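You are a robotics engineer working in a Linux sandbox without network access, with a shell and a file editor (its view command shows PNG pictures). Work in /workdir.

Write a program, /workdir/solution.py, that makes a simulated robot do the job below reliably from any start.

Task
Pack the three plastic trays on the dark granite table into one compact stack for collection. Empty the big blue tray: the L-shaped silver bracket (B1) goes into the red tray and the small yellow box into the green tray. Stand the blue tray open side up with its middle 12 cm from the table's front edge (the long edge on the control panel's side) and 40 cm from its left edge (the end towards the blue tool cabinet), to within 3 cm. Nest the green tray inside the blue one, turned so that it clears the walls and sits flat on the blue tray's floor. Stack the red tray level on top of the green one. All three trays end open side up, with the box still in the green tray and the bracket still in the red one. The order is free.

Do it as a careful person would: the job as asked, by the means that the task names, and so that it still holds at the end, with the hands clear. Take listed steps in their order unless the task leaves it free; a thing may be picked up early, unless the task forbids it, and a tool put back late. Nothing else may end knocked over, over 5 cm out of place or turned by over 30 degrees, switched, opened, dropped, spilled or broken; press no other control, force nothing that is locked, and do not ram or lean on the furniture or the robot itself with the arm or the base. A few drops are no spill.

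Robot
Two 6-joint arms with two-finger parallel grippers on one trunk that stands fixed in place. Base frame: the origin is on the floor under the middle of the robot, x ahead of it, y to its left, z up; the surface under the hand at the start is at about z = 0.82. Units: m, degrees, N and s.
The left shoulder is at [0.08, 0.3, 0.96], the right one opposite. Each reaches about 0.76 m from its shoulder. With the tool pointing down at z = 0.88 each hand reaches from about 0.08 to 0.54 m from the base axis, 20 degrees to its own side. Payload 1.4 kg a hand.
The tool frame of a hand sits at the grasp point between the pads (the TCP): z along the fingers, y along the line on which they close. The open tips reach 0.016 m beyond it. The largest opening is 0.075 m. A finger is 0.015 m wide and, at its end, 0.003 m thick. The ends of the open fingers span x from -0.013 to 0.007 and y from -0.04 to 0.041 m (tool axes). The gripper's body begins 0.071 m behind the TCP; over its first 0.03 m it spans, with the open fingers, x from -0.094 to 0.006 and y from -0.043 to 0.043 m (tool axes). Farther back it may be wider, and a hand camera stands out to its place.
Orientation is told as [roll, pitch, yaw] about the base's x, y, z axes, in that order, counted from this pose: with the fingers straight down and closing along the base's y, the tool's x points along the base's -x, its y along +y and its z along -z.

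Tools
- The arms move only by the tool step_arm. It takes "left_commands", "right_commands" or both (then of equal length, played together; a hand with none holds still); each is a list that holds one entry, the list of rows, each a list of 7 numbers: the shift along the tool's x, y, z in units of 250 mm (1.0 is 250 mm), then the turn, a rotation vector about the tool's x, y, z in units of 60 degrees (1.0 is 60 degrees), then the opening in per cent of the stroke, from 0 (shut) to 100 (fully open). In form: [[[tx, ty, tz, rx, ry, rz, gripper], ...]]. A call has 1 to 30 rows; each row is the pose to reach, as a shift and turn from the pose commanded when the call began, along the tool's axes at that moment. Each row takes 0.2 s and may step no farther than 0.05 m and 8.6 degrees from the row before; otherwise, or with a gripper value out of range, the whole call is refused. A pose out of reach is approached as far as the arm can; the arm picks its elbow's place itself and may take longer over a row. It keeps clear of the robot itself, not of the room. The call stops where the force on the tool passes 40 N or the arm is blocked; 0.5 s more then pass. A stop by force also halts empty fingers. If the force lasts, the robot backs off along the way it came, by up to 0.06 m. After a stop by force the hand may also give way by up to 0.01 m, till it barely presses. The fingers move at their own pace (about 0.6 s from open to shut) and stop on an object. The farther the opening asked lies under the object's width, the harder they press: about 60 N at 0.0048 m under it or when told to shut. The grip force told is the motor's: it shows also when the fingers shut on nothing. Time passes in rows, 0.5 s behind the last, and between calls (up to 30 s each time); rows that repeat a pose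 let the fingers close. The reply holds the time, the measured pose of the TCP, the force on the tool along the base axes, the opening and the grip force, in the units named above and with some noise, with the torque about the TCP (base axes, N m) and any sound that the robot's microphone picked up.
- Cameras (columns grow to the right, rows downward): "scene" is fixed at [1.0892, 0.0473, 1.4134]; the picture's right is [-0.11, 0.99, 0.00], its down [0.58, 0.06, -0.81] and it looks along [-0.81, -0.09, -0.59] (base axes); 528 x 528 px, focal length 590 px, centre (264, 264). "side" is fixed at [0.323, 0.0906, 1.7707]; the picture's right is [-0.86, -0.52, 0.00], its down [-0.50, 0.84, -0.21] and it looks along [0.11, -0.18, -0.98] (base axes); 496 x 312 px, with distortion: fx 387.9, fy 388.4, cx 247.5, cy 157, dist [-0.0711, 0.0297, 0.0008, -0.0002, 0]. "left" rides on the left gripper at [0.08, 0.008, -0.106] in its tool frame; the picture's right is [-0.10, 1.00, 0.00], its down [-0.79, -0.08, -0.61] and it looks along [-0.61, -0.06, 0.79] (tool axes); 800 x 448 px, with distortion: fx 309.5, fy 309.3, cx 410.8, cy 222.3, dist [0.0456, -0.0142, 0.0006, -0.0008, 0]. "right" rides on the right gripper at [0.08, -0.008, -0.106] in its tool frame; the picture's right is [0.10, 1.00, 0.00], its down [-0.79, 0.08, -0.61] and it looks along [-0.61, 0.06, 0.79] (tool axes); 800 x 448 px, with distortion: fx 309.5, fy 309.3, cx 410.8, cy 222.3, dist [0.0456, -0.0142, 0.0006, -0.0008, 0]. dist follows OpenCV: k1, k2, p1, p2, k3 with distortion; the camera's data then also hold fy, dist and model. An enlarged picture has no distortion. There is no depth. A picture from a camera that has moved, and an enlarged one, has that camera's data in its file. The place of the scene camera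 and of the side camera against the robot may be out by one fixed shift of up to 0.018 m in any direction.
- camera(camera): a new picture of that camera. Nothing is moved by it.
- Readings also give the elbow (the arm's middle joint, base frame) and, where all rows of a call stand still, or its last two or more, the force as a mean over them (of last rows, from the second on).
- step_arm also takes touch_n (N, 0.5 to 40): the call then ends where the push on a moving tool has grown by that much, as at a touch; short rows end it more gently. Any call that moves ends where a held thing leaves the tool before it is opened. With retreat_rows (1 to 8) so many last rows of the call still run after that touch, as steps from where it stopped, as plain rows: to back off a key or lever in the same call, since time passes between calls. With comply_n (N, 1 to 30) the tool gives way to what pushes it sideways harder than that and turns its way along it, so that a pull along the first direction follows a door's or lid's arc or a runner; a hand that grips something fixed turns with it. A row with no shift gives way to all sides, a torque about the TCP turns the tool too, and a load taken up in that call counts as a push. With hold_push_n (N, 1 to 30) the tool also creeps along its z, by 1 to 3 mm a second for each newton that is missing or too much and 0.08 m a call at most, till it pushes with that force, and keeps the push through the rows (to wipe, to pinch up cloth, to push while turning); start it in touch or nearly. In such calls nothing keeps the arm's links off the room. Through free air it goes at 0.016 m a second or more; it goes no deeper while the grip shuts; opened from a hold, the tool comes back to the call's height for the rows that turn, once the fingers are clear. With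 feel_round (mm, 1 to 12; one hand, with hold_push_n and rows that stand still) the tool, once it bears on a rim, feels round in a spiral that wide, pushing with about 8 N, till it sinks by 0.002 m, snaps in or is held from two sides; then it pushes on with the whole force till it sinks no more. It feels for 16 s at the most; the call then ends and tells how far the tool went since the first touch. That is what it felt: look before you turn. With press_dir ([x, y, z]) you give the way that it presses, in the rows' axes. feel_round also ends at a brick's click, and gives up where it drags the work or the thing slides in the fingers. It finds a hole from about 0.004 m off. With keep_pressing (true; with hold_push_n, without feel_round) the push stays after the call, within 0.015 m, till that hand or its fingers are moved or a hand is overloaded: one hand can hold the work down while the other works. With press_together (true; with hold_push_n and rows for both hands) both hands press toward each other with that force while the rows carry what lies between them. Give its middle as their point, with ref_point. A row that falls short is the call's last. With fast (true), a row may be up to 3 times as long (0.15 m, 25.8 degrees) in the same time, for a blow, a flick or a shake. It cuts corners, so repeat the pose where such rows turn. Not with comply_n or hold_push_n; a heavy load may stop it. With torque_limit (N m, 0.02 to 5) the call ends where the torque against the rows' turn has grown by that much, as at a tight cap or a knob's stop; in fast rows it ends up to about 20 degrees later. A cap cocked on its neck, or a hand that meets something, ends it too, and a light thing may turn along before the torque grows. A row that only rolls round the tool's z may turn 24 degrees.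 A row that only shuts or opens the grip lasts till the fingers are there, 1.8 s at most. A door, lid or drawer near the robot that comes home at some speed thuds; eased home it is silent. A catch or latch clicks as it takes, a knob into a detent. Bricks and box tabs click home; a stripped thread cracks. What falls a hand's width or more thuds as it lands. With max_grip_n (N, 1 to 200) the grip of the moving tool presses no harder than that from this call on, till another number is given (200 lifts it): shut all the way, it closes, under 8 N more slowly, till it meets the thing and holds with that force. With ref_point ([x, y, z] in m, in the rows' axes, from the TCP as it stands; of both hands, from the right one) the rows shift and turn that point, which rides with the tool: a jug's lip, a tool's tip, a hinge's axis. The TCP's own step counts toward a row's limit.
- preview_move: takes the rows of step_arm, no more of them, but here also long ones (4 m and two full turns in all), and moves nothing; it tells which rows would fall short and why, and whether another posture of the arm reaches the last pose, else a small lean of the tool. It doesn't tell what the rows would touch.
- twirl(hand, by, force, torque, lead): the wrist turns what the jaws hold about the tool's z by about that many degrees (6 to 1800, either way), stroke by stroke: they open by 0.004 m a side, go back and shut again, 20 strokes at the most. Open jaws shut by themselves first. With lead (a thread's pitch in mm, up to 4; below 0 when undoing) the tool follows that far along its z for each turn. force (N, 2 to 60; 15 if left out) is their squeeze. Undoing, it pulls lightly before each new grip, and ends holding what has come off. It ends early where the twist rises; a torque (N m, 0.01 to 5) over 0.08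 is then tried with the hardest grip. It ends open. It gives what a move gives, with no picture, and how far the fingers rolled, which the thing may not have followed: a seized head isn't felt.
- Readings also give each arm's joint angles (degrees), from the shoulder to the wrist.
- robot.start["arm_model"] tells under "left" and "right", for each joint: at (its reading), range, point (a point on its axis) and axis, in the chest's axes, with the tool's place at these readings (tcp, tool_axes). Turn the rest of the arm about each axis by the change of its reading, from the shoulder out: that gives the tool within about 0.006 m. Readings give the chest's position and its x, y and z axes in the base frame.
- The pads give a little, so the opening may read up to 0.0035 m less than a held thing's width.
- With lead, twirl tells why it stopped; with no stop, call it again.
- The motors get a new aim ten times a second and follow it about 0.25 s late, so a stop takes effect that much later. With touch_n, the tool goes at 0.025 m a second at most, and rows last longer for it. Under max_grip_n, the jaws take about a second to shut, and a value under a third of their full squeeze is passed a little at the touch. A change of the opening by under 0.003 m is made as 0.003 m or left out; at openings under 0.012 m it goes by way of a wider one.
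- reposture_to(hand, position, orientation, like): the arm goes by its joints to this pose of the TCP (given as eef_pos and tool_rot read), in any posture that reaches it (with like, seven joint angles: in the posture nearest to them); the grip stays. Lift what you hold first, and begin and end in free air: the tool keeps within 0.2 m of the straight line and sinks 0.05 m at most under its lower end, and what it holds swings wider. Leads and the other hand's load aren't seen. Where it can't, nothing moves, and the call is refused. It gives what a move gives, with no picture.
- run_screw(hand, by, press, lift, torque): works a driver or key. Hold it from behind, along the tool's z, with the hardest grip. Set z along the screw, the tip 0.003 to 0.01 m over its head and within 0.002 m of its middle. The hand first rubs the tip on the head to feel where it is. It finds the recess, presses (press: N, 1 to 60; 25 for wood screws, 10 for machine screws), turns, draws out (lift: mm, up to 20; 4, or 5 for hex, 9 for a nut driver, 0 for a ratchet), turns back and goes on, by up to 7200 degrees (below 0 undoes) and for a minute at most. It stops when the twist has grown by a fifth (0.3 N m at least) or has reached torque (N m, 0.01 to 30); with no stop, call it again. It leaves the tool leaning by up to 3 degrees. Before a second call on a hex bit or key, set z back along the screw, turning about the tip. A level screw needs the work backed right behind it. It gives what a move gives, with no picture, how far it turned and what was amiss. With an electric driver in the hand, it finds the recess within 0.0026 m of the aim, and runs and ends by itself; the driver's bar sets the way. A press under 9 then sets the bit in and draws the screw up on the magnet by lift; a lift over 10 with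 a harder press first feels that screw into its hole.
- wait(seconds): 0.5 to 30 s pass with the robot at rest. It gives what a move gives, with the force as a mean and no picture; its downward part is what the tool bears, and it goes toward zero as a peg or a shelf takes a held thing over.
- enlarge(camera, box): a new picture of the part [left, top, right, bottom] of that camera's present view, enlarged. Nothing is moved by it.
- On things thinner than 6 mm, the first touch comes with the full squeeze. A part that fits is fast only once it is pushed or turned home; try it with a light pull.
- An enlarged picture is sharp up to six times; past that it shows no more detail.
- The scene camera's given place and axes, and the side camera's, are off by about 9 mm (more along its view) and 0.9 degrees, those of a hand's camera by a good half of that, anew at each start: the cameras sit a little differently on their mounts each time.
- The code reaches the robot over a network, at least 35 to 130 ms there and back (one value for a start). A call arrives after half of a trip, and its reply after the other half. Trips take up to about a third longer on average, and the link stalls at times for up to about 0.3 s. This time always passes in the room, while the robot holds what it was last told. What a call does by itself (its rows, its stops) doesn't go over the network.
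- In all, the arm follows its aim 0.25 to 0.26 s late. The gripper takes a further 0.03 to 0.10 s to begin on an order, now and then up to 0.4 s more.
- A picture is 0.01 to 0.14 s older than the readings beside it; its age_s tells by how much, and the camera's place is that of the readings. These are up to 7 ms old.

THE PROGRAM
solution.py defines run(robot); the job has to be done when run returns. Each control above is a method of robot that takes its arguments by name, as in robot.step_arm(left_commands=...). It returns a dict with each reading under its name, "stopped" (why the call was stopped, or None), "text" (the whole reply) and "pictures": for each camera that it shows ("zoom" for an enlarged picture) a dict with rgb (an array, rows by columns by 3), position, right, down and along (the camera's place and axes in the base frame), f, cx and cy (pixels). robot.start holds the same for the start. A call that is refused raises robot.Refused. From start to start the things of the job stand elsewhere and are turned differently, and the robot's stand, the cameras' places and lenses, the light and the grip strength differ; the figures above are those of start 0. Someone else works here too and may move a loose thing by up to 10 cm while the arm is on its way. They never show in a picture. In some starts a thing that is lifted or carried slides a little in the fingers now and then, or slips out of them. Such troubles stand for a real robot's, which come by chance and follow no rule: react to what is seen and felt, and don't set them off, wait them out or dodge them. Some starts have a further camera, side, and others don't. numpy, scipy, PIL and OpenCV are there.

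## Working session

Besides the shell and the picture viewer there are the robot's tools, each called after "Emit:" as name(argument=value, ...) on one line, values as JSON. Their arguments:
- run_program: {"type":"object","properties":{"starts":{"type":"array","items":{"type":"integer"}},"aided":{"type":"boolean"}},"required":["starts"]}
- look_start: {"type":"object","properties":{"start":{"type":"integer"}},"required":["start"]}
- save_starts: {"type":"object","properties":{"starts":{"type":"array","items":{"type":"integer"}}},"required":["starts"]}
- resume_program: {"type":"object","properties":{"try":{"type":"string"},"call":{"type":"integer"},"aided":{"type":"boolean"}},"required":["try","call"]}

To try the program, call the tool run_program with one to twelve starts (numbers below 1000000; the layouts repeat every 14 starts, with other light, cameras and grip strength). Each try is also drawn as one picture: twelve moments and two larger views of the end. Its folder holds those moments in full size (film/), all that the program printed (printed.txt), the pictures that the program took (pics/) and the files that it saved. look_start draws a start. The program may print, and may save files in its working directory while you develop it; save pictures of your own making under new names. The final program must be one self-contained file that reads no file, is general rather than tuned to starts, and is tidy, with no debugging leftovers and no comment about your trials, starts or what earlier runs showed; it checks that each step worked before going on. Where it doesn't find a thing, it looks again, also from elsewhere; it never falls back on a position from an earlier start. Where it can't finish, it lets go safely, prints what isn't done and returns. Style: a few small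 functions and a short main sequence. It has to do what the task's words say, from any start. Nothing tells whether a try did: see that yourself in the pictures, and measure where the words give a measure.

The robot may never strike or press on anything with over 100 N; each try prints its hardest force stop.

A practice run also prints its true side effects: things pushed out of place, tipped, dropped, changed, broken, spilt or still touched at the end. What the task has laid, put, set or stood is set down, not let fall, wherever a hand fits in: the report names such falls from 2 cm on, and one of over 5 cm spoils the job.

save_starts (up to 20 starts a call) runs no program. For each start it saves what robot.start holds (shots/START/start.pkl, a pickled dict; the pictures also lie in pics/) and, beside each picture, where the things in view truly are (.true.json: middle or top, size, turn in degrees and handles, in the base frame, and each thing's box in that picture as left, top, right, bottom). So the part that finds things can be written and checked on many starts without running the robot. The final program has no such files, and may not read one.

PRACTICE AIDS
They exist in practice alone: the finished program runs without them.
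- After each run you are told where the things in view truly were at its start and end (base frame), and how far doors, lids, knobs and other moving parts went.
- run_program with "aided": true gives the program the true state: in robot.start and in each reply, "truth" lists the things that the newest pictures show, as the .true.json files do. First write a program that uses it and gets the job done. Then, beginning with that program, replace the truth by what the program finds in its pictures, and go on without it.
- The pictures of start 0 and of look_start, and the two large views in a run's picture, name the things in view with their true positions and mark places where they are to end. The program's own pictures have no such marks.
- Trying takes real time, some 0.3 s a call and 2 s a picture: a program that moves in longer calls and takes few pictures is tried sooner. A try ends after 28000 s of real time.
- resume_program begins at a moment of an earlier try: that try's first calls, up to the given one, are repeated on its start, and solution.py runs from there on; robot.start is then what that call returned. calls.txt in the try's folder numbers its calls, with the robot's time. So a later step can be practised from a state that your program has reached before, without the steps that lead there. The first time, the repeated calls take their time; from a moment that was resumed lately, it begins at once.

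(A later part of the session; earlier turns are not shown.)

```bash
cd /workdir && cat src/e_job.py src/z_dev.py
```

```text
# ---------------------------------------------------------------- choosing a way to move a thing

# grip is the tool's pose in the thing's frame, and spot the thing's new pose in its base's frame.
Way = collections.namedtuple("Way", "cost thing hand grip width opening base spot")
Step = collections.namedtuple("Step", "thing base spots")


def goal_of(way):
    return way.spot if way.base is None else way.base.pose @ way.spot


def grip_on(thing, x, y, yaw, pitch):
    """The tool's pose in the thing's frame, with the pads round (x, y) and the tips clear of the floor."""
    tool = tool_pose([0, 0, 0], yaw, pitch)
    tips = max(thing.size[2] - 0.02, 0.011) if thing.is_tray else 0.003
    tool[:3, 3] = *([x, y] - transform(tool, PAD)[:2]), tips - transform(tool, FINGER_INNER)[:, 2].min()
    return tool


def awkwardness(hand, tool):
    """Grows as the tool turns away from the arm's own direction and as the arm stretches."""
    outward = (tool[:3, 3] - hand.arm.points[0])[:2]
    turned = 1 - np.cos(heading(tool) - np.arctan2(outward[1], outward[0]))
    return 2 * turned + 10 * np.linalg.norm(outward)


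def clearance(points, things):
    """The least distance from the points to the things, each taken as solid from its top down."""
    solid = np.vstack([transform(thing.pose, thing.solid) for thing in things])
    points = points[points[:, 2] < solid[:, 2].max() + 0.01]
    distances = np.hypot(cdist(points[:, :2], solid[:, :2]), np.maximum(points[:, 2:] - solid[:, 2], 0))
    return distances.min(initial=0.01)


def others(world, thing):
    return [other for other in world.known if other is not thing and not other.rides_on(thing)]


def passing_height(world, thing, goal):
    """How high the thing's underside has to be to get from where it is to the goal."""
    poses = [level_pose(place, yaw) for place in np.linspace(thing.pose[:3, 3], goal[:3, 3], 8)
             for yaw in np.arange(0, 180, 30 if not thing is world.blue else 180) * DEG + yaw_of(goal)]
    tops = [other.top for other in others(world, thing) if any(overlap(thing, pose, other, 0.004) for pose in poses)]
    return max(tops + [goal[2, 3]]) + 0.018


def all_ways(world, thing, base, spots):
    for hand, hold, flip, pitch, spot in itertools.product(
            world.hands, thing.holds, (0, np.pi), np.array([-5, 5, 15, 25, 35, 45]) * DEG, spots):
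        x, y, yaw, width, cost = hold
        grip = grip_on(thing, x, y, yaw + flip, pitch)
        way = Way(0, thing, hand, grip, width, min(width + (0.024 if thing.is_tray else 0.013), STROKE), base, spot)
        start, end = thing.pose @ grip, goal_of(way) @ grip
        beyond = max(start[0, 3] - thing.pose[0, 3] - 0.02, 0)
        cost += awkwardness(hand, start) + awkwardness(hand, end) + abs(pitch - 12 * DEG) / (12 * DEG) + 100 * beyond
        yield way._replace(cost=cost)


def best_way(world, thing, base, spots):
    """The easiest way that is in reach and leaves room for the fingers at both ends; None if there is none."""
    best = None
    for way in sorted(all_ways(world, thing, base, spots), key=lambda way: way.cost):
        if best and way.cost >= best.cost:
            break
        start, end = thing.pose @ way.grip, goal_of(way) @ way.grip
        middle = between(start, end, 0.5, np.linalg.inv(way.grip)[:3, 3])
        if all(way.hand.reaches(raised(tool, lift), 0.012) for lift in (0.055, 0) for tool in (start, end, middle)):
            parts = way.hand.parts(way.opening)
            room = min(clearance(transform(start, parts), world.known),
                       clearance(transform(end, parts), others(world, thing)))
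            cost = way.cost + (max(0.008 - room, 0) / 0.0025) ** 2
            if room > 0.001 and not (best and cost >= best.cost):
                best = way._replace(cost=cost)
    return best


# ---------------------------------------------------------------- taking, carrying and letting go

def backed(tool, distance):
    """The tool drawn back on the level, so that its camera sees what is under the fingers."""
    return pose_at(turn([0, 0, heading(tool)]) @ [-distance, 0, 0]) @ tool


def grips(way):
    """Whether the shut fingers stand as far apart as the thing is thick."""
    return 0.4 * way.width < way.hand.gap < way.width + 0.007


def take(world, way):
    """Closes in on the thing, looking at each stage, and pinches it. Says whether it is held."""
    hand, thing, planned = way.hand, way.thing, way.thing.pose
    hand.opening = way.opening
    rim = max(other.top for other in world.known if overlap(thing, thing.pose, other, 0.03))
    hover = rim + 0.028 - (thing.pose @ way.grip)[2, 3]
    for back, lift, within in ((0.04, hover + 0.04, 0.03), (0, hover, 0.005), (0, 0, 0.004)):
        for _ in range(3):
            if not hand.move(backed(raised(thing.pose @ way.grip, lift), back), 0.02 if back else 0.01):
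                return False
            seen = world.look(hand)
            if not (thing in seen or (thing.base in seen and not thing.is_tray and not back)):
                return False
            if off_by(thing.pose, planned) > 0.02:
                return False
            miss = local(backed(raised(thing.pose @ way.grip, lift), back), hand.pose[:3, 3])
            if np.all(np.abs(miss) < within * np.array([1.3, 0.8, 2 if lift else 1])):
                break
    hand.grip(0, 200 if thing.is_tray else 30)
    if grips(way):
        hand.held, hand.in_hand, thing.flat = thing, np.linalg.inv(hand.pose) @ thing.pose, False
    return hand.held is thing


def check(world, way):
    """Looks at how the thing sits in the fingers now, and at whether its base is still where it was."""
    hand, thing = way.hand, way.thing
    world.shift(thing, hand.pose @ hand.in_hand)
    if not grips(way):
        raise Slipped
    arrived = way.base is not None and apart(thing.pose, way.base.pose) < 0.05
    seen = world.look(hand, thing.pose if arrived and thing.is_tray else None)
    if arrived and way.base not in seen:
        world.scan(world.scene_view(), [way.base])


def lower(hand, goal):
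    """Lets the held thing down on the goal till the hand stalls, so that the thing bears lightly on something."""
    for depth in (0.007, 0.012, 0.017):
        tool = raised(goal @ np.linalg.inv(hand.in_hand), -depth)
        if not hand.move(tool, 0.007) or hand.pose[2, 3] > tool[2, 3] + 0.005:
            break


def carry(world, way):
    """Lifts the held thing just clear, brings it over its goal in stages and sets it down. Says whether it is there.

    The scene camera tells distance poorly. A tray that has touched down shows by how much, and the aim allows for it.
    """
    hand, thing = way.hand, way.thing
    stacking, bias = thing.is_tray and way.base is not None, np.eye(4)
    within = 0.004 if stacking else 0.008
    for _ in range(14):
        goal = bias @ goal_of(way)
        height, lowered = passing_height(world, thing, goal), False
        tool = with_height(goal, height) @ np.linalg.inv(hand.in_hand)
        if not hand.reaches(tool):
            return False
        if thing.pose[2, 3] < height - 0.007:
            hand.settle(raised(hand.pose, height - thing.pose[2, 3]), 0.005)
        elif off_by(thing.pose, goal) > within:
            hand.move(between(hand.pose, tool, 1 / (apart(thing.pose, goal) // 0.16 + 1), hand.in_hand[:3, 3]), 0.015)
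        else:
            lower(hand, goal)
            lowered = True
        check(world, way)
        high, sight = thing.pose[2, 3] - goal_of(way)[2, 3], thing.pose[:3, 3] - world.scene_pose[:3, 3]
        if lowered and high < 0.012:
            bias = pose_at(stacking * sight * high / sight[2])
            if off_by(thing.pose, bias @ goal_of(way)) < within + 0.003:
                return True
    return False


def set_down(world, hand):
    """Lowers the held thing on to whatever is under it."""
    pose = hand.pose @ hand.in_hand
    lower(hand, level_pose([*pose[:2, 3], world.support(hand.held, pose)[1]], yaw_of(pose)))
    world.shift(hand.held, hand.pose @ hand.in_hand)


def let_go(world, way):
    """Opens the fingers, looks at how the thing lies and takes the hand away."""
    hand, thing = way.hand, way.thing
    if hand.held:
        world.seat(thing)
        hand.held, thing.flat = None, False
    if hand.opening < way.opening:
        hand.grip(way.opening)
    rise_clear(world, hand)
    hand.move(backed(raised(hand.pose, 0.03), 0.04))
    thing.lost = thing not in world.look(hand, thing.pose)
    park(world, hand)


def move_thing(world, way):
    """One attempt to bring the thing to its goal; it goes back where it was if it can't get there."""
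    try:
        if take(world, way):
            origin = way.thing.pose
            if not carry(world, way) and not carry(world, way._replace(base=None, spot=origin)):
                set_down(world, way.hand)
    except Slipped:
        print(f"The {way.thing.name} slipped out of the fingers.")
    let_go(world, way)


# ---------------------------------------------------------------- the job

def turns(z, yaws):
    return [level_pose([0, 0, z], yaw * DEG) for yaw in yaws]


def goals_of(step):
    return step.spots if step.base is None else [step.base.pose @ spot for spot in step.spots]


def is_done(step, within):
    thing = step.thing
    return thing.base is step.base and thing.flat and min(off_by(thing.pose, goal) for goal in goals_of(step)) < within


def steps_left(world):
    """The steps that are not done. Red lies crosswise, so that it bridges green's rim."""
    blue, green, red = world.things[:3]
    steps = [(Step(blue, None, [world.place @ spot for spot in turns(0, (0, 180))]), 0.017),
             (Step(world.bracket, red, turns(FLOOR, range(0, 360, 45))), np.inf),
             (Step(world.box, green, turns(FLOOR, range(0, 360, 45))), np.inf),
             (Step(green, blue, turns(FLOOR, (0, 180))), 0.02),
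             (Step(red, green, turns(green.size[2], (90, 270))), 0.008)]
    return [step for step, within in steps if not is_done(step, within)]


def aside(world, thing):
    """The step that puts a small tray on a free part of the table near the stack, or another thing in the blue tray."""
    if not thing.is_tray:
        return Step(thing, world.blue, turns(FLOOR, range(0, 360, 45)))
    spots = [world.place @ pose_at([side * distance, 0, 0]) @ spot
             for side in (1, -1) for distance in (0.19, 0.23, 0.27) for spot in turns(0, range(0, 360, 90))]
    return Step(thing, None, [spot for spot in spots if off_by(spot, thing.pose) > 0.025
                              and not any(overlap(thing, spot, other, 0.015) for other in others(world, thing))])


def plan(world, step):
    """The way to do the step, or else to clear its goal or to bring what it needs within one hand's reach."""
    thing, base = step.thing, step.base
    small = world.green, world.red
    blockers = [tray for tray in small if tray in others(world, thing) and overlap(thing, goals_of(step)[0], tray, 0.006)
                and not (base and (base is tray or base.rides_on(tray)))]
    nearer = [base] * (base in small and base.base is None) + [thing] * (thing is not world.blue)
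    for option in [aside(world, tray) for tray in blockers] or [step] + [aside(world, each) for each in nearer]:
        way = best_way(world, *option)
        if way:
            return way
    raise Unfinished(f"no hand can bring the {thing.name} to its place")


def pack(world):
    for _ in range(ATTEMPTS):
        overview(world)
        steps = steps_left(world)
        if not steps:
            return
        move_thing(world, plan(world, steps[0]))
    raise Unfinished("too many attempts")


def give_up(world, reason):
    """Tells what isn't done, sets down what is held and takes the hands away."""
    undone = [step.thing for step in steps_left(world)] if world.place is not None else world.things
    print(f"Stopped: {reason}. Not in place: {', '.join(thing.name for thing in undone)}.")
    for hand in world.hands:
        with contextlib.suppress(world.robot.Refused):
            if hand.held:
                set_down(world, hand)
                hand.grip(min(hand.gap + 0.02, STROKE))
                hand.held = None
            park(world, hand)


def run(robot):
    world = World(robot)
    try:
        survey(world)
        pack(world)
        print("The trays are stacked, with the box in the green one and the bracket in the red one.")
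    except (Unfinished, robot.Refused) as reason:
        give_up(world, reason)


# ---- development logging
import pickle, time, traceback
NAMES = ('incoming tray', 'pass tray', 'reject tray', 'stylus box', 'angle bracket')
BUDGET = 400
LOGF, PICS, TRUTH, SHOTS, SNAPS = [None], [], {}, [], []
def state(w):
    ix = lambda t: None if t is None else w.things.index(t)
    return dict(things=[(t.pose, ix(t.base), t.flat, t.lost, t.face) for t in w.things], scene=w.scene_pose, place=w.place, n=w.robot.n, shot=len(SHOTS),
                hands=[dict({k: getattr(h, k) for k in ('error', 'usual_error', 'reading', 'gap', 'in_hand', 'mount')}, held=ix(h.held)) for h in w.hands])
def log(*a): print(*a, file=LOGF[0], flush=True)
def f3(v, k=1000): return '(' + ','.join('%.0f' % (x * k) for x in v) + ')'
def describe(world, seen):
    out = []
    for th, n in zip(world.things, NAMES):
        if th.pose is None: out.append(th.name[:3] + ' NONE'); continue
        p = transform(th.pose, np.array([.007, .006 * th.face, 0]) if th is world.bracket else np.zeros(3)); per = 360 if th is world.bracket else 180
        s = '%s%s%s %s %.0f t%.0f' % (th.name[:3], '*' if th in seen else '', '' if th.flat else '!', f3(p - [0, 0, .82]), yaw_of(th.pose) / DEG, tilt_of(th.pose) / DEG)
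        if n in TRUTH:
            t = TRUTH[n]; c = p + th.pose[:3, 2] * th.size[2] / 2
            s += ' e%s%.0f T%.0f' % (f3(c - t['centre']), (yaw_of(th.pose) / DEG - t['yaw'] + per / 2) % per - per / 2, t.get('tilt', 0))
        out.append(s)
    return ' | '.join(out)
def overlay(world, v):
    im = np.clip(v.image * (0.6 + 0.4 * v.open[..., None]), 0, 255).astype(np.uint8).copy()
    for t in world.known:
        if t.colour:
            P, n, g = edges(v, t, world.trays, 4)
        else:
            P = transform(t.pose, at_height(along(BRACKET_CONTOUR * [1, t.face], .004, True), .015)); g = np.zeros(len(P))
        for u, x in zip(v.pixels(P), g): cv2.circle(im, tuple(np.clip(u * 16, -1e5, 1e5).round().astype(int)), 16, (255, 255, 0) if abs(x) < 1.5 else (255, 0, 255), -1, cv2.LINE_AA, 4)
    return im[:, :, ::-1]
class Spy:
    def __init__(s, robot): s.r = robot; s.start = robot.start; s.Refused = robot.Refused; s.n = 0
    def __getattr__(s, name):
        def call(**k):
            s.n += 1
            if s.n > BUDGET: raise RuntimeError('call budget')
            r = getattr(s.r, name)(**k)
            for cam, p in (r.get('pictures') or {}).items(): SHOTS.append((cam, {a: b for a, b in p.items() if a != 'rgb'}))
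            if 'truth' in r and name != 'step_arm': TRUTH.update({t['name']: t for t in r['truth']})
            if name == 'step_arm':
                side = 'left' if 'left_commands' in k else 'right'; rows = k[side + '_commands'][0]
                extra = [l for l in r['text'].split('\n') if l and not l.startswith(('time', 'left', 'right', 'chest'))]
                log('   #%d %s rows %d len %.0f g%.0f -> %s rot %s F %s gap %.1f t %.0f' % (s.n, side, len(rows), 250 * np.linalg.norm(rows[-1][:3]), rows[-1][6], f3(r[side + '_eef_pos']), f3(r[side + '_tool_rot'], 1), f3(r[side + '_ft_force'], 1), r[side + '_finger_gap'] * 1000, r['time']), r['stopped'] or '', extra or '')
            return r
        return call
_scan, _run, _best, _look, _place, _move = World.scan, run, best_way, World.look, find_place, Hand.move
def note(self, view, seen, t):
    name = 'v%03d_%d.jpg' % (self.robot.n, len(PICS)); PICS.append(name); cv2.imwrite(name, overlay(self, view))
    log('SEE', name, '%.1fs' % t, describe(self, seen))
def scan(self, view, things=None):
    s = state(self); t = time.process_time(); seen = _scan(self, view, things); note(self, view, seen, time.process_time() - t)
    SNAPS.append(('scan', s, None, dict(TRUTH)))
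    return seen
def look(self, hand, around=None):
    s = state(self); t = time.process_time(); seen = _look(self, hand, around); note(self, hand.last_view, seen, time.process_time() - t)
    SNAPS.append(('look', s, (hand.side, around), dict(TRUTH)))
    log('  hand', hand.side, 'err', f3(hand.error[:3]), f3(hand.error[3:], 1 / DEG), ('held seen %s in hand %s' % (hand.held in seen, f3(local(hand.held.pose, transform(hand.pose, PAD))))) if hand.held else '')
    return seen
def move(self, target, stride=0.02):
    ok = _move(self, target, stride); log('  miss', f3(difference(self.pose, target)[:3])); return ok
_play, _carry, _take = Hand.play, carry, take
INJECT, RNG, DONE, FUSE = 'slip', np.random.default_rng(), set(), [None]
def carry(world, way):
    if 'slip' in INJECT and way.thing not in DONE and RNG.random() < (0.4 if way.thing.is_tray else 0.9):
        DONE.add(way.thing); FUSE[0] = int(RNG.integers(4, 40))
    if 'shift' in INJECT and way.base and ('b', way.thing) not in DONE and way.base.base is None and way.base is not world.blue and RNG.random() < 0.6:
        DONE.add(('b', way.thing)); fake(world, way.base)
    try: return _carry(world, way)
    finally: FUSE[0] = None
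def fake(world, t):
    a = RNG.uniform(0, 6.28); r = RNG.uniform(.02, .09); log('INJECT shift', t.name, '%.0f' % (1000 * r))
    world.shift(t, nudged(t.pose, np.r_[r * np.cos(a), r * np.sin(a), 0, 0, 0, RNG.uniform(-.4, .4)]))
def take(world, way):
    if 'shift' in INJECT and way.thing.is_tray and ('t', way.thing) not in DONE and RNG.random() < 0.6:
        DONE.add(('t', way.thing)); fake(world, way.thing)
    return _take(world, way)
def play(self, poses, **o):
    if FUSE[0] is None or not self.held: return _play(self, poses, **o)
    k = FUSE[0]; FUSE[0] -= len(poses)
    if FUSE[0] >= 0: return _play(self, poses, **o)
    FUSE[0] = None; log('INJECT slip', self.held.name, 'row', k, 'of', len(poses))
    poses = (list(poses) + [poses[-1]] * 3)[:30]
    rows = [[*(difference(p, np.eye(4)) / np.repeat([0.25, 60 * DEG], 3)).tolist(), min(100, 100 * (self.gap + .008) / STROKE) if k <= i < k + 3 else 0] for i, p in enumerate(poses[:k + 3])]
    self.read(self.robot.step_arm(**{self.side + '_commands': [rows]})); self.grip(0, 30); return False
Hand.play = play
_mt = move_thing
COUNT = collections.Counter()
def move_thing(world, way):
    COUNT[way.thing] += 1
    if COUNT[way.thing] > 4: raise RuntimeError('repeats')
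    _mt(world, way)
def best_way(world, thing, base, spots):
    t = time.process_time(); w = _best(world, thing, base, spots); t = time.process_time() - t
    if w: log('PLAN', thing.name, '->', base and base.name, w.hand.side, 'grip', f3(w.grip[:3, 3]), 'pitch %.0f' % (np.arccos(-w.grip[2, 2]) / DEG), 'heading %.0f -> %.0f' % (heading(thing.pose @ w.grip) / DEG, heading(goal_of(w) @ w.grip) / DEG), 'cost %.1f %.1fs' % (w.cost, t))
    else: log('PLAN', thing.name, 'none')
    return w
def find_place(world, scene):
    p = _place(world, scene); t = TRUTH.get('granite table')
    log('PLACE', f3(p[:3, 3]), '%.1f' % (yaw_of(p) / DEG), t and f3(p[:2, 3] - t['centre'][:2] - [-.49, .43]))
    return p
World.scan, World.look, Hand.move = scan, look, move
def run(robot):
    LOGF[0] = open('dev.txt', 'w'); PICS.clear(); TRUTH.clear(); SHOTS.clear(); SNAPS.clear(); COUNT.clear(); DONE.clear()
    TRUTH.update({t['name']: t for t in robot.start.get('truth', [])})
    try: _run(Spy(robot))
    except Exception:
        log(traceback.format_exc()); print(traceback.format_exc()[-100:])
    start = dict(robot.start, pictures={c: {a: b for a, b in p.items() if a != 'rgb'} for c, p in robot.start['pictures'].items()})
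    pickle.dump((start, SHOTS, SNAPS), open('snaps.pkl', 'wb'))
```

```bash
cd /workdir && ls runs | tail -12; cat summ.py show.py mont.py; python summ.py 016; ls runs/016_start29
```

```text
014_start7
015_start16
015_start22
015_start29
016_start29
016_start32
016_start33
016_start34
016_start35
016_start36
016_start37
016_start38
import sys,glob,re,os
for d in sorted(glob.glob(f'runs/{sys.argv[1]}_*'),key=lambda d:int(d.split('start')[1])):
    if not os.path.exists(d+'/dev.txt'): print(d,'no dev', open(d+'/printed.txt').read()[-200:]); continue
    L=open(d+'/dev.txt').read().split('\n'); n=0; out=[]
    for l in L:
        m=re.match(r'\s+#(\d+)|SEE v(\d+)',l)
        if m: n=int(m.group(1) or m.group(2))
        if l.startswith('PLAN'):
            m=re.match(r'PLAN (\w+).*-> (\w+).* (left|right) grip (\S+) pitch (\d+) heading (\S+) -> (\S+) cost (\S+)',l)
            out.append('%d:%s>%s %s p%s h%s>%s c%s'%((n,m.group(1),m.group(2)[:3],m.group(3)[0].upper())+m.groups()[4:]) if m else l)
        elif l.startswith('PLACE'): out.append(l)
        elif l.startswith('INJECT'): out.append('%d:**'%n+l[7:])
        elif 'stopped' in l or 'sound' in l or 'heard' in l: out.append('%d:!!'%n+re.sub(r'.*gap \S+ t \d+','',l)[:90])
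    print(d.split('/')[1],'calls',n,'|',' | '.join(out)); print('    ',open(d+'/printed.txt').read().strip()[-300:].replace('\n',' / '))
import sys,re
d,a,b=sys.argv[1],int(sys.argv[2]),int(sys.argv[3]); keys=sys.argv[4].split(',') if len(sys.argv)>4 else ['blu','gre','red','yel','bra']
n=0; out=[]
for l in open(f'runs/{d}/dev.txt'):
    l=l.rstrip()
    m=re.match(r'\s+#(\d+)|SEE v(\d+)',l)
    if m: n=int(m.group(1) or m.group(2))
    if not a<=n<=b: continue
    if l.startswith('SEE'):
        parts=l.split(' ',3)[3].split(' | '); out.append('SEE %d '%n+' | '.join(p for p in parts if p[:3] in keys))
    elif l.startswith('  hand') and out: out[-1]+=' H'+l.split('err')[1].replace('held seen ','').replace(' in hand','')
    elif l.startswith('  miss') and out: out[-1]+=l[1:]
    elif l.startswith('   #'):
        l=re.sub(r' (left|right) rows (\d+) len',lambda m:m.group(1)[0].upper(),l.strip()); l=re.sub(r' rot \([^)]*\)','',l); l=re.sub(r' t \d+ ?','',l); l=re.sub(r"\['stops so far.*",'',l); out.append(' '+l.replace(' -> ','').replace(' gap ',' ')[:230])
    else: out.append(l)
print('\n'.join(out))
import sys,cv2,glob,numpy as np
d=sys.argv[1]; ims=[]
for k in sys.argv[2:]:
    f=sorted(glob.glob(f'{d}/v{int(k):03d}_*.jpg'))[-1]; im=cv2.imread(f)
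    s=min(800/im.shape[1],448/im.shape[0]); im=cv2.resize(im,None,fx=s,fy=s); c=np.zeros((448,800,3),np.uint8); c[:im.shape[0],:im.shape[1]]=im[:448,:800]
    cv2.putText(c,k,(5,25),0,.8,(0,255,255),2); ims.append(c)
if len(ims)%2: ims.append(0*ims[0])
cv2.imwrite('/workdir/m.png',np.vstack([np.hstack(ims[i:i+2]) for i in range(0,len(ims),2)]))
016_start29 calls 159 | PLACE (462,-47,820) 90.2 (2,3) | 12:blue>Non R p15 h0>0 c10.3 | 22:**slip blue tray row 1 of 9 | 32:blue>Non R p15 h0>0 c9.7 | 57:bracket>red L p25 h-89>-41 c12.6 | 68:**slip bracket row 2 of 9 | 83:!! stopped in row 13 (left hand): the force on the tool passed its limit at 48 N (the readin | 94:yellow>gre R p15 h-13>-28 c9.9 | 107:!!  ['heard: thud', 'stops so far: 1, the hardest at 48 N'] | 108:blue>Non R p15 h-7>0 c9.5 | 119:!! stopped in row 3 (right hand): the held thing left the tool; the commanded pose is now th | 133:blue>Non L p15 h-6>0 c10.0 | 140:!! stopped in row 2 (left hand): the force on the tool passed its limit at 40 N (the reading | 151:!! stopped in row 17 (left hand): the force on the tool passed its limit at 40 N (the readin | 159:blue>Non R p15 h-6>0 c9.4
     The blue tray slipped out of the fingers. / The bracket slipped out of the fingers. / The blue tray slipped out of the fingers. / meError('repeats') /                              ^^^^^^^^^^^^^^^^^^^^^^^^^^^^^ / RuntimeError: repeats
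016_start32 calls 171 | PLACE (514,-47,820) 89.9 (4,3) | 12:blue>Non R p25 h0>-0 c12.1 | 35:bracket>red L p35 h-1>-25 c16.3 | 58:yellow>gre R p25 h-1>-8 c12.0 | 65:**slip yellow box row 4 of 7 | 74:yellow>gre R p25 h-9>-8 c11.2 | 98:green>blu R p15 h-53>-0 c9.9 | 124:red>gre L p35 h-25>-90 c12.8 | 131:**slip red tray row 4 of 7 | 141:red>gre L p35 h-25>-90 c12.7
     The yellow box slipped out of the fingers. / The red tray slipped out of the fingers. / The trays are stacked, with the box in the green one and the bracket in the red one.
016_start33 calls 177 | PLACE (461,54,820) 90.0 (1,4) | 12:blue>Non L p15 h-0>-0 c10.4 | 38:bracket>red L p15 h-0>6 c10.5 | 45:**slip bracket row 5 of 7 | 54:bracket>red L p15 h-0>6 c10.5 | 78:yellow>gre R p25 h-1>1 c13.0 | 92:**slip yellow box row 0 of 11 | 102:green>blu R p15 h46>-0 c12.1 | 127:red>gre L p15 h51>-0 c9.2 | 139:**slip red tray row 7 of 10 | 149:red>gre L p15 h4>-0 c9.4
     The bracket slipped out of the fingers. / The yellow box slipped out of the fingers. / The red tray slipped out of the fingers. / The trays are stacked, with the box in the green one and the bracket in the red one.
016_start34 calls 154 | PLACE (463,-46,820) 89.8 (3,4) | 12:blue>Non R p25 h-0>-0 c11.7 | 36:bracket>red L p25 h-90>-11 c12.3 | 49:**slip bracket row 6 of 12 | 62:yellow>gre R p15 h-0>-26 c11.1 | 71:**slip yellow box row 6 of 10 | 80:yellow>gre R p15 h-9>-26 c9.8 | 101:green>blu R p15 h-71>0 c10.0 | 129:red>gre L p15 h-56>0 c13.0
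     The bracket slipped out of the fingers. / The yellow box slipped out of the fingers. / The trays are stacked, with the box in the green one and the bracket in the red one.
016_start35 calls 221 | PLACE (464,-45,820) 90.1 (4,5) | 12:blue>Non R p15 h0>0 c10.3 | 23:**slip blue tray row 5 of 8 | 33:blue>Non R p15 h0>0 c9.8 | 55:bracket>red L p25 h-87>0 c11.9 | 62:**slip bracket row 6 of 7 | 71:bracket>red L p25 h-87>0 c11.9 | 95:yellow>gre R p15 h3>-11 c10.1 | 109:**slip yellow box row 0 of 10 | 119:green>blu R p15 h-101>1 c10.8 | 131:**slip green tray row 4 of 15 | 141:green>blu R p15 h-90>1 c10.5 | 175:red>gre L p15 h0>1 c9.8 | 187:**slip red tray row 10 of 11 | 197:red>gre R p15 h-0>1 c9.7
     The blue tray slipped out of the fingers. / The bracket slipped out of the fingers. / The yellow box slipped out of the fingers. / The green tray slipped out of the fingers. / The red tray slipped out of the fingers. / The trays are stacked, with the box in the green one and the bracket in the red one.
016_start36 calls 134 | PLACE (514,-46,820) 90.1 (4,4) | 12:blue>Non R p25 h0>0 c12.2 | 35:bracket>red L p35 h-1>-17 c15.6 | 47:**slip bracket row 4 of 9 | 56:yellow>gre R p25 h-1>13 c15.6 | 69:**slip yellow box row 4 of 11 | 80:green>blu R p15 h-77>-1 c10.9 | 95:**slip green tray row 2 of 10 | 105:red>gre L p25 h-17>-1 c11.7
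     The bracket slipped out of the fingers. / The green tray slipped out of the fingers. / The trays are stacked, with the box in the green one and the bracket in the red one.
016_start37 calls 150 | PLACE (461,2,820) 90.5 (1,2) | 12:blue>Non L p25 h1>0 c11.1 | 34:bracket>red L p25 h-89>-21 c12.1 | 44:**slip bracket row 2 of 11 | 53:bracket>red L p15 h6>24 c11.4 | 77:yellow>gre R p15 h1>14 c10.3 | 86:**slip yellow box row 10 of 12 | 95:green>blu R p15 h-76>1 c10.8 | 123:red>gre L p15 h24>1 c9.6 | 138:**slip red tray row 5 of 6
     The bracket slipped out of the fingers. / The yellow box slipped out of the fingers. / The trays are stacked, with the box in the green one and the bracket in the red one.
016_start38 calls 126 | PLACE (411,51,820) 90.3 (1,1) | 12:blue>Non L p25 h0>0 c10.4 | 22:**slip blue tray row 7 of 12 | 32:blue>Non L p15 h1>0 c8.6 | 54:bracket>red L p15 h-89>-20 c10.6 | 66:**slip bracket row 6 of 11 | 75:yellow>gre R p15 h1>38 c11.0 | 84:**slip yellow box row 4 of 8 | 93:yellow>gre R p5 h-29>-6 c12.1 | 104:yellow>gre R p5 h-29>-6 c12.4 | 115:yellow>gre R p5 h-29>-6 c12.4 | 126:yellow>gre R p5 h-29>-6 c12.4
     The blue tray slipped out of the fingers. / The bracket slipped out of the fingers. / The yellow box slipped out of the fingers. / meError('repeats') /                              ^^^^^^^^^^^^^^^^^^^^^^^^^^^^^ / RuntimeError: repeats
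calls.txt
dev.txt
film
film.png
pics
printed.txt
snaps.pkl
solution.py
v006_0.jpg
v007_1.jpg
v009_2.jpg
v011_3.jpg
v012_4.jpg
v014_5.jpg
v016_6.jpg
v018_7.jpg
v022_8.jpg
v029_9.jpg
v031_10.jpg
v032_11.jpg
v034_12.jpg
v036_13.jpg
v038_14.jpg
v043_15.jpg
v045_16.jpg
v047_17.jpg
v049_18.jpg
v054_19.jpg
v056_20.jpg
v057_21.jpg
v059_22.jpg
v061_23.jpg
v063_24.jpg
v066_25.jpg
v068_26.jpg
v074_27.jpg
v076_28.jpg
v077_29.jpg
v078_30.jpg
v080_31.jpg
v080_32.jpg
v082_33.jpg
v082_34.jpg
v091_35.jpg
v091_36.jpg
v093_37.jpg
v093_38.jpg
v096_39.jpg
v099_40.jpg
v101_41.jpg
v102_42.jpg
v110_43.jpg
v112_44.jpg
v114_45.jpg
v118_46.jpg
v124_47.jpg
v126_48.jpg
v127_49.jpg
v135_50.jpg
v137_51.jpg
v139_52.jpg
v146_53.jpg
v152_54.jpg
v153_55.jpg
```

```bash
cd /workdir && grep -n -E "PLAN|INJECT|PLACE|force|blocked|Trace|Error" runs/016_start29/dev.txt | cut -c1-260; cat runs/016_start29/printed.txt | cut -c1-300
```

```text
13:PLACE (462,-47,820) 90.2 (2,3)
16:PLAN blue tray -> None right grip (94,-24,28) pitch 15 heading 0 -> 0 cost 10.3 0.1s
36:INJECT slip blue tray row 1 of 9
51:PLAN blue tray -> None right grip (94,-4,28) pitch 15 heading 0 -> 0 cost 9.7 0.0s
96:PLAN bracket -> red tray left grip (12,-8,20) pitch 25 heading -89 -> -41 cost 12.6 0.1s
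118:INJECT slip bracket row 2 of 9
142:   #83 left rows 19 len 482 g100 -> (440,32,840) rot (-1,-5,-18) F (-11,9,0) gap 74.9 t 126 stopped in row 13 (left hand): the force on the tool passed its limit at 48 N (the readings are from after the stop); the commanded pose is now the measured one ['s
168:PLAN yellow box -> green tray right grip (4,-0,20) pitch 15 heading -13 -> -28 cost 9.9 0.1s
193:PLAN blue tray -> None right grip (94,-4,28) pitch 15 heading -7 -> 0 cost 9.5 0.0s
238:PLAN blue tray -> None left grip (-94,-4,28) pitch 15 heading -6 -> 0 cost 10.0 0.1s
251:   #140 left rows 13 len 26 g36 -> (520,162,842) rot (14,-6,-4) F (7,-2,2) gap 26.8 t 241 stopped in row 2 (left hand): the force on the tool passed its limit at 40 N (the readings are from after the stop); the commanded pose is now the measured one ['stop
271:   #151 left rows 17 len 36 g100 -> (581,256,845) rot (3,-12,-24) F (8,-1,1) gap 74.9 t 265 stopped in row 17 (left hand): the force on the tool passed its limit at 40 N (the readings are from after the stop); the commanded pose is now the measured one ['s
287:PLAN blue tray -> None right grip (94,-4,28) pitch 15 heading -6 -> 0 cost 9.4 0.0s
288:Traceback (most recent call last):
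299:    if COUNT[way.thing] > 4: raise RuntimeError('repeats')
301:RuntimeError: repeats
The blue tray slipped out of the fingers.
The bracket slipped out of the fingers.
The blue tray slipped out of the fingers.
meError('repeats')
                             ^^^^^^^^^^^^^^^^^^^^^^^^^^^^^
RuntimeError: repeats
```

```bash
cd /workdir && python show.py 016_start29 57 112 blu,red,bra | cut -c1-330; python mont.py runs/016_start29 68 74 76 78 80 82
```

```text
SEE 57 blu* (465,-46,0) -89 t0 e(1,-2,0)-0 T0 | red* (521,172,0) 49 t0 e(1,0,0)-0 T0 | bra* (498,-19,4) -89 t0 e(2,-3,0)-0 T0
PLAN bracket -> red tray left grip (12,-8,20) pitch 25 heading -89 -> -41 cost 12.6 0.1s
 #58L 399 g41(484,11,918) F (-7,4,-2) 31.2 miss (2,0,-2)
SEE 59 blu* (465,-46,0) -89 t0 e(1,-2,0)-0 T0 | red (521,172,0) 49 t0 e(1,0,0)-0 T0 | bra* (497,-14,4) -87 t0 e(1,2,0)2 T0 H (7,12,-12) (3,2,-3)
 #60L 55 g41(480,-35,888) F (7,-5,2) 31.2 miss (4,-3,1)
SEE 61 blu* (465,-46,0) -89 t0 e(1,-2,0)0 T0 | red (521,172,0) 49 t0 e(1,0,0)-0 T0 | bra* (497,-17,4) -87 t0 e(1,-1,0)2 T0 H (8,13,-12) (4,2,-3)
 #62L 35 g41(473,-34,853) F (10,-6,3) 31.2 miss (-1,2,-2)
SEE 63 blu* (465,-47,0) -89 t0 e(1,-3,0)0 T0 | red (521,172,0) 49 t0 e(1,0,0)-0 T0 | bra* (497,-17,4) -87 t0 e(1,-1,0)2 T0 H (8,14,-12) (4,2,-3)
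 #64L 0 g0(474,-35,854) F (4,-3,3) 17.4
 #65L 62 g0(472,-34,903) F (-2,1,-2) 17.4 miss (-2,1,1)
SEE 66 blu* (465,-47,0) -89 t0 e(3,-2,0)0 T0 | red (521,172,0) 49 t0 e(1,0,0)-0 T0 | bra! (496,-16,52) -86 t1 e(6,-0,0)1 T0 H (11,13,-13) (4,3,-3) False (16,-9,14)
 #67L 96 g0(492,54,899) F (6,-3,-1) 17.4 miss (0,-1,-4)
SEE 68 blu* (464,-47,0) -89 t0 e(2,-2,0)0 T0 | red* (521,172,0) 49 t0 e(1,0,0)0 T0 | bra! (509,74,48) -65 t1 e(4,2,-1)-1 T1 H (7,10,-13) (4,3,-4) False (16,-9,14)
INJECT slip bracket row 2 of 9
 #69L 67 g34(510,118,904) F (-1,-2,-1) 25.5
 #70L 0 g0(509,118,904) F (-1,1,-2) 0.0 miss (-7,-30,2)
 #71L 0 g41(509,118,904) F (2,-1,-1) 30.9
 #72L 51 g41(485,147,935) F (5,-2,1) 30.9 miss (2,-2,1)
SEE 74 blu* (464,-47,0) -89 t0 e(2,-2,0)-0 T0 | red* (521,172,0) 49 t0 e(1,0,0)-0 T0 | bra! (525,141,4) -48 t0 e(21,62,-25)2 T74 H (4,7,-12) (3,3,-3)
 #75L 272 g100(356,363,1041) F (0,-1,-2) 74.9 miss (-0,1,-1)
SEE 76 blu* (463,-46,0) -89 t0 e(1,-1,0)0 T0 | red* (521,173,0) 49 t0 e(1,1,0)-0 T0 | bra! (524,142,4) -48 t0 e(20,63,-25)2 T74
SEE 77 blu* (464,-47,0) -89 t0 e(2,-2,0)0 T0 | red* (521,172,0) 49 t0 e(1,0,0)-0 T0 | bra! (525,141,4) -48 t0 e(21,62,-25)2 T74
SEE 78 blu* (464,-47,0) -89 t0 e(2,-2,0)0 T0 | red* (521,172,0) 49 t0 e(1,0,0)-0 T0 | bra! (525,141,4) -48 t0 e(21,62,-25)2 T74
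 #79L 142 g100(419,242,1010) F (-6,0,-4) 74.9 miss (3,-1,-2)
SEE 80 blu* (464,-46,0) -89 t0 e(2,-1,0)-0 T0 | red* (521,172,0) 49 t0 e(1,-0,0)-0 T0 | bra! (524,140,4) -48 t0 e(20,61,-25)2 T74 H (-0,6,-7) (1,4,-4)
SEE 80 blu (464,-46,0) -89 t0 e(2,-1,0)-0 T0 | red (521,172,0) 49 t0 e(1,-0,0)-0 T0 | bra! (524,140,4) -48 t0 e(20,61,-25)2 T74
 #81L 263 g100(509,12,1027) F (-1,0,-2) 74.9 miss (49,-2,20)
SEE 82 blu (464,-46,0) -89 t0 e(2,-1,0)-0 T0 | red (521,172,0) 49 t0 e(1,-0,0)-0 T0 | bra! (524,140,4) -48 t0 e(20,61,-25)2 T74 H (-0,4,-5) (1,4,-4)
SEE 82 blu (464,-46,0) -89 t0 e(2,-1,0)-0 T0 | red (521,172,0) 49 t0 e(1,-0,0)-0 T0 | bra! (524,140,4) -48 t0 e(20,61,-25)2 T74
 #83L 482 g100(440,32,840) F (-11,9,0) 74.9stopped in row 13 (left hand): the force on the tool passed its limit at 48 N (the readings are from after the stop); the commanded pose is now the measured one  miss (120,-44,-165)
 #84L 8 g100(444,34,842) F (-6,3,2) 74.9  miss (4,3,-59)
 #85L 2 g100(444,33,841) F (-6,4,2) 74.9  miss (4,2,-59)
 #86L 1 g100(444,32,841) F (3,-1,6) 74.9  miss (4,1,-59)
 #87L 156 g100(484,116,847) F (-8,-9,9) 74.1  miss (124,-250,-189)
 #88L 64 g100(505,177,850) F (-9,-10,10) 73.6  miss (145,-189,-185)
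 #89L 49 g100(516,218,852) F (3,-10,13) 73.6  miss (156,-148,-184)
 #90R 137 g100(419,-245,1006) F (-5,-1,-3) 74.6  miss (-2,-2,1)
SEE 91 blu (464,-46,0) -89 t0 e(-3,-47,0)8 T0 | red (521,172,0) 49 t0 e(-79,-136,0)-6 T0 | bra! (524,140,4) -48 t0 e(-20,22,4)-11 T0 H (1,-4,-6) (4,3,-2)
SEE 91 blu (464,-46,0) -89 t0 e(-3,-47,0)8 T0 | red (521,172,0) 49 t0 e(-79,-136,0)-6 T0 | bra! (524,140,4) -48 t0 e(-20,22,4)-11 T0
 #92R 265 g100(489,-40,1007) F (-2,-2,-2) 74.6  miss (30,-24,2)
SEE 93 blu (464,-46,0) -89 t0 e(-3,-47,0)8 T0 | red (521,172,0) 49 t0 e(-79,-137,0)-6 T0 | bra! (524,140,4) -48 t0 e(-20,22,4)-11 T0 H (1,-3,-4) (5,2,-2)
SEE 93 blu (464,-46,0) -89 t0 e(-3,-47,0)8 T0 | red (521,172,0) 49 t0 e(-79,-137,0)-6 T0 | bra* (558,131,4) -34 t0 e(14,13,4)3 T0
 #94R 359 g100(354,-370,1038) F (2,0,-0) 74.6  miss (-5,-2,4)
PLAN yellow box -> green tray right grip (4,-0,20) pitch 15 heading -13 -> -28 cost 9.9 0.1s
 #95R 319 g47(450,-96,919) F (-5,-5,-1) 35.6  miss (-1,-3,0)
SEE 96 blu (464,-46,0) -89 t0 e(-3,-47,0)8 T0 | red (521,172,0) 49 t0 e(-79,-138,0)-6 T0 | bra (558,131,4) -34 t0 e(14,13,4)3 T0 H (-4,-7,-5) (3,3,-2)
 #97R 55 g47(411,-86,950) F (8,4,2) 35.6  miss (-0,1,0)
SEE 99 blu (464,-46,0) -89 t0 e(-3,-47,0)8 T0 | red (521,172,0) 49 t0 e(-79,-138,0)-6 T0 | bra (558,131,4) -34 t0 e(14,13,4)3 T0 H (-3,-7,-8) (2,3,-2)
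 #100R 293 g100(363,-361,1034) F (-3,1,-2) 74.6  miss (1,2,-4)
SEE 101 blu* (468,1,0) -97 t0 e(1,-0,0)0 T0 | red* (601,312,0) 55 t0 e(1,2,0)0 T0 | bra (642,275,4) -28 t0 e(98,157,4)9 T0
SEE 102 blu* (469,0,0) -97 t0 e(2,-1,0)0 T0 | red (601,312,0) 55 t0 e(1,2,0)0 T0 | bra (642,275,4) -28 t0 e(98,157,4)9 T0
 #103L 40 g100(520,226,852) F (-7,-5,10) 74.1  miss (4,8,-48)
 #104L 5 g100(522,227,853) F (1,-2,13) 74.1  miss (5,9,-47)
 #105L 1 g100(522,227,853) F (-5,-2,11) 74.1  miss (5,9,-47)
 #106L 94 g100(530,266,851) F (-0,-11,12) 73.8  miss (170,-100,-185)
 #107L 32 g100(534,299,850) F (4,-10,11) 73.8 ['heard: thud', 'stops so far: 1, the hardest at 48 N'] miss (174,-67,-186)
 #108L 25 g100(534,319,849) F (-1,-11,11) 73.8  miss (174,-47,-187)
PLAN blue tray -> None right grip (94,-4,28) pitch 15 heading -7 -> 0 cost 9.5 0.0s
 #109R 308 g36(420,-82,924) F (-4,-4,-2) 26.8  miss (3,-2,1)
SEE 110 blu* (468,-0,0) -97 t0 e(1,-1,0)0 T0 | red (601,312,0) 55 t0 e(183,-201,820)-33 T0 | bra (642,275,4) -28 t0 e(98,157,4)9 T0 H (-2,-8,-5) (3,3,-2)
 #111R 59 g36(454,-86,879) F (-4,-2,1) 26.8  miss (-0,-1,-1)
SEE 112 blu* (468,-0,0) -97 t0 e(1,-1,0)0 T0 | red (601,312,0) 55 t0 e(183,-201,820)-33 T0 | bra (642,275,4) -28 t0 e(98,157,4)9 T0 H (-2,-7,-4) (3,3,-2)
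```

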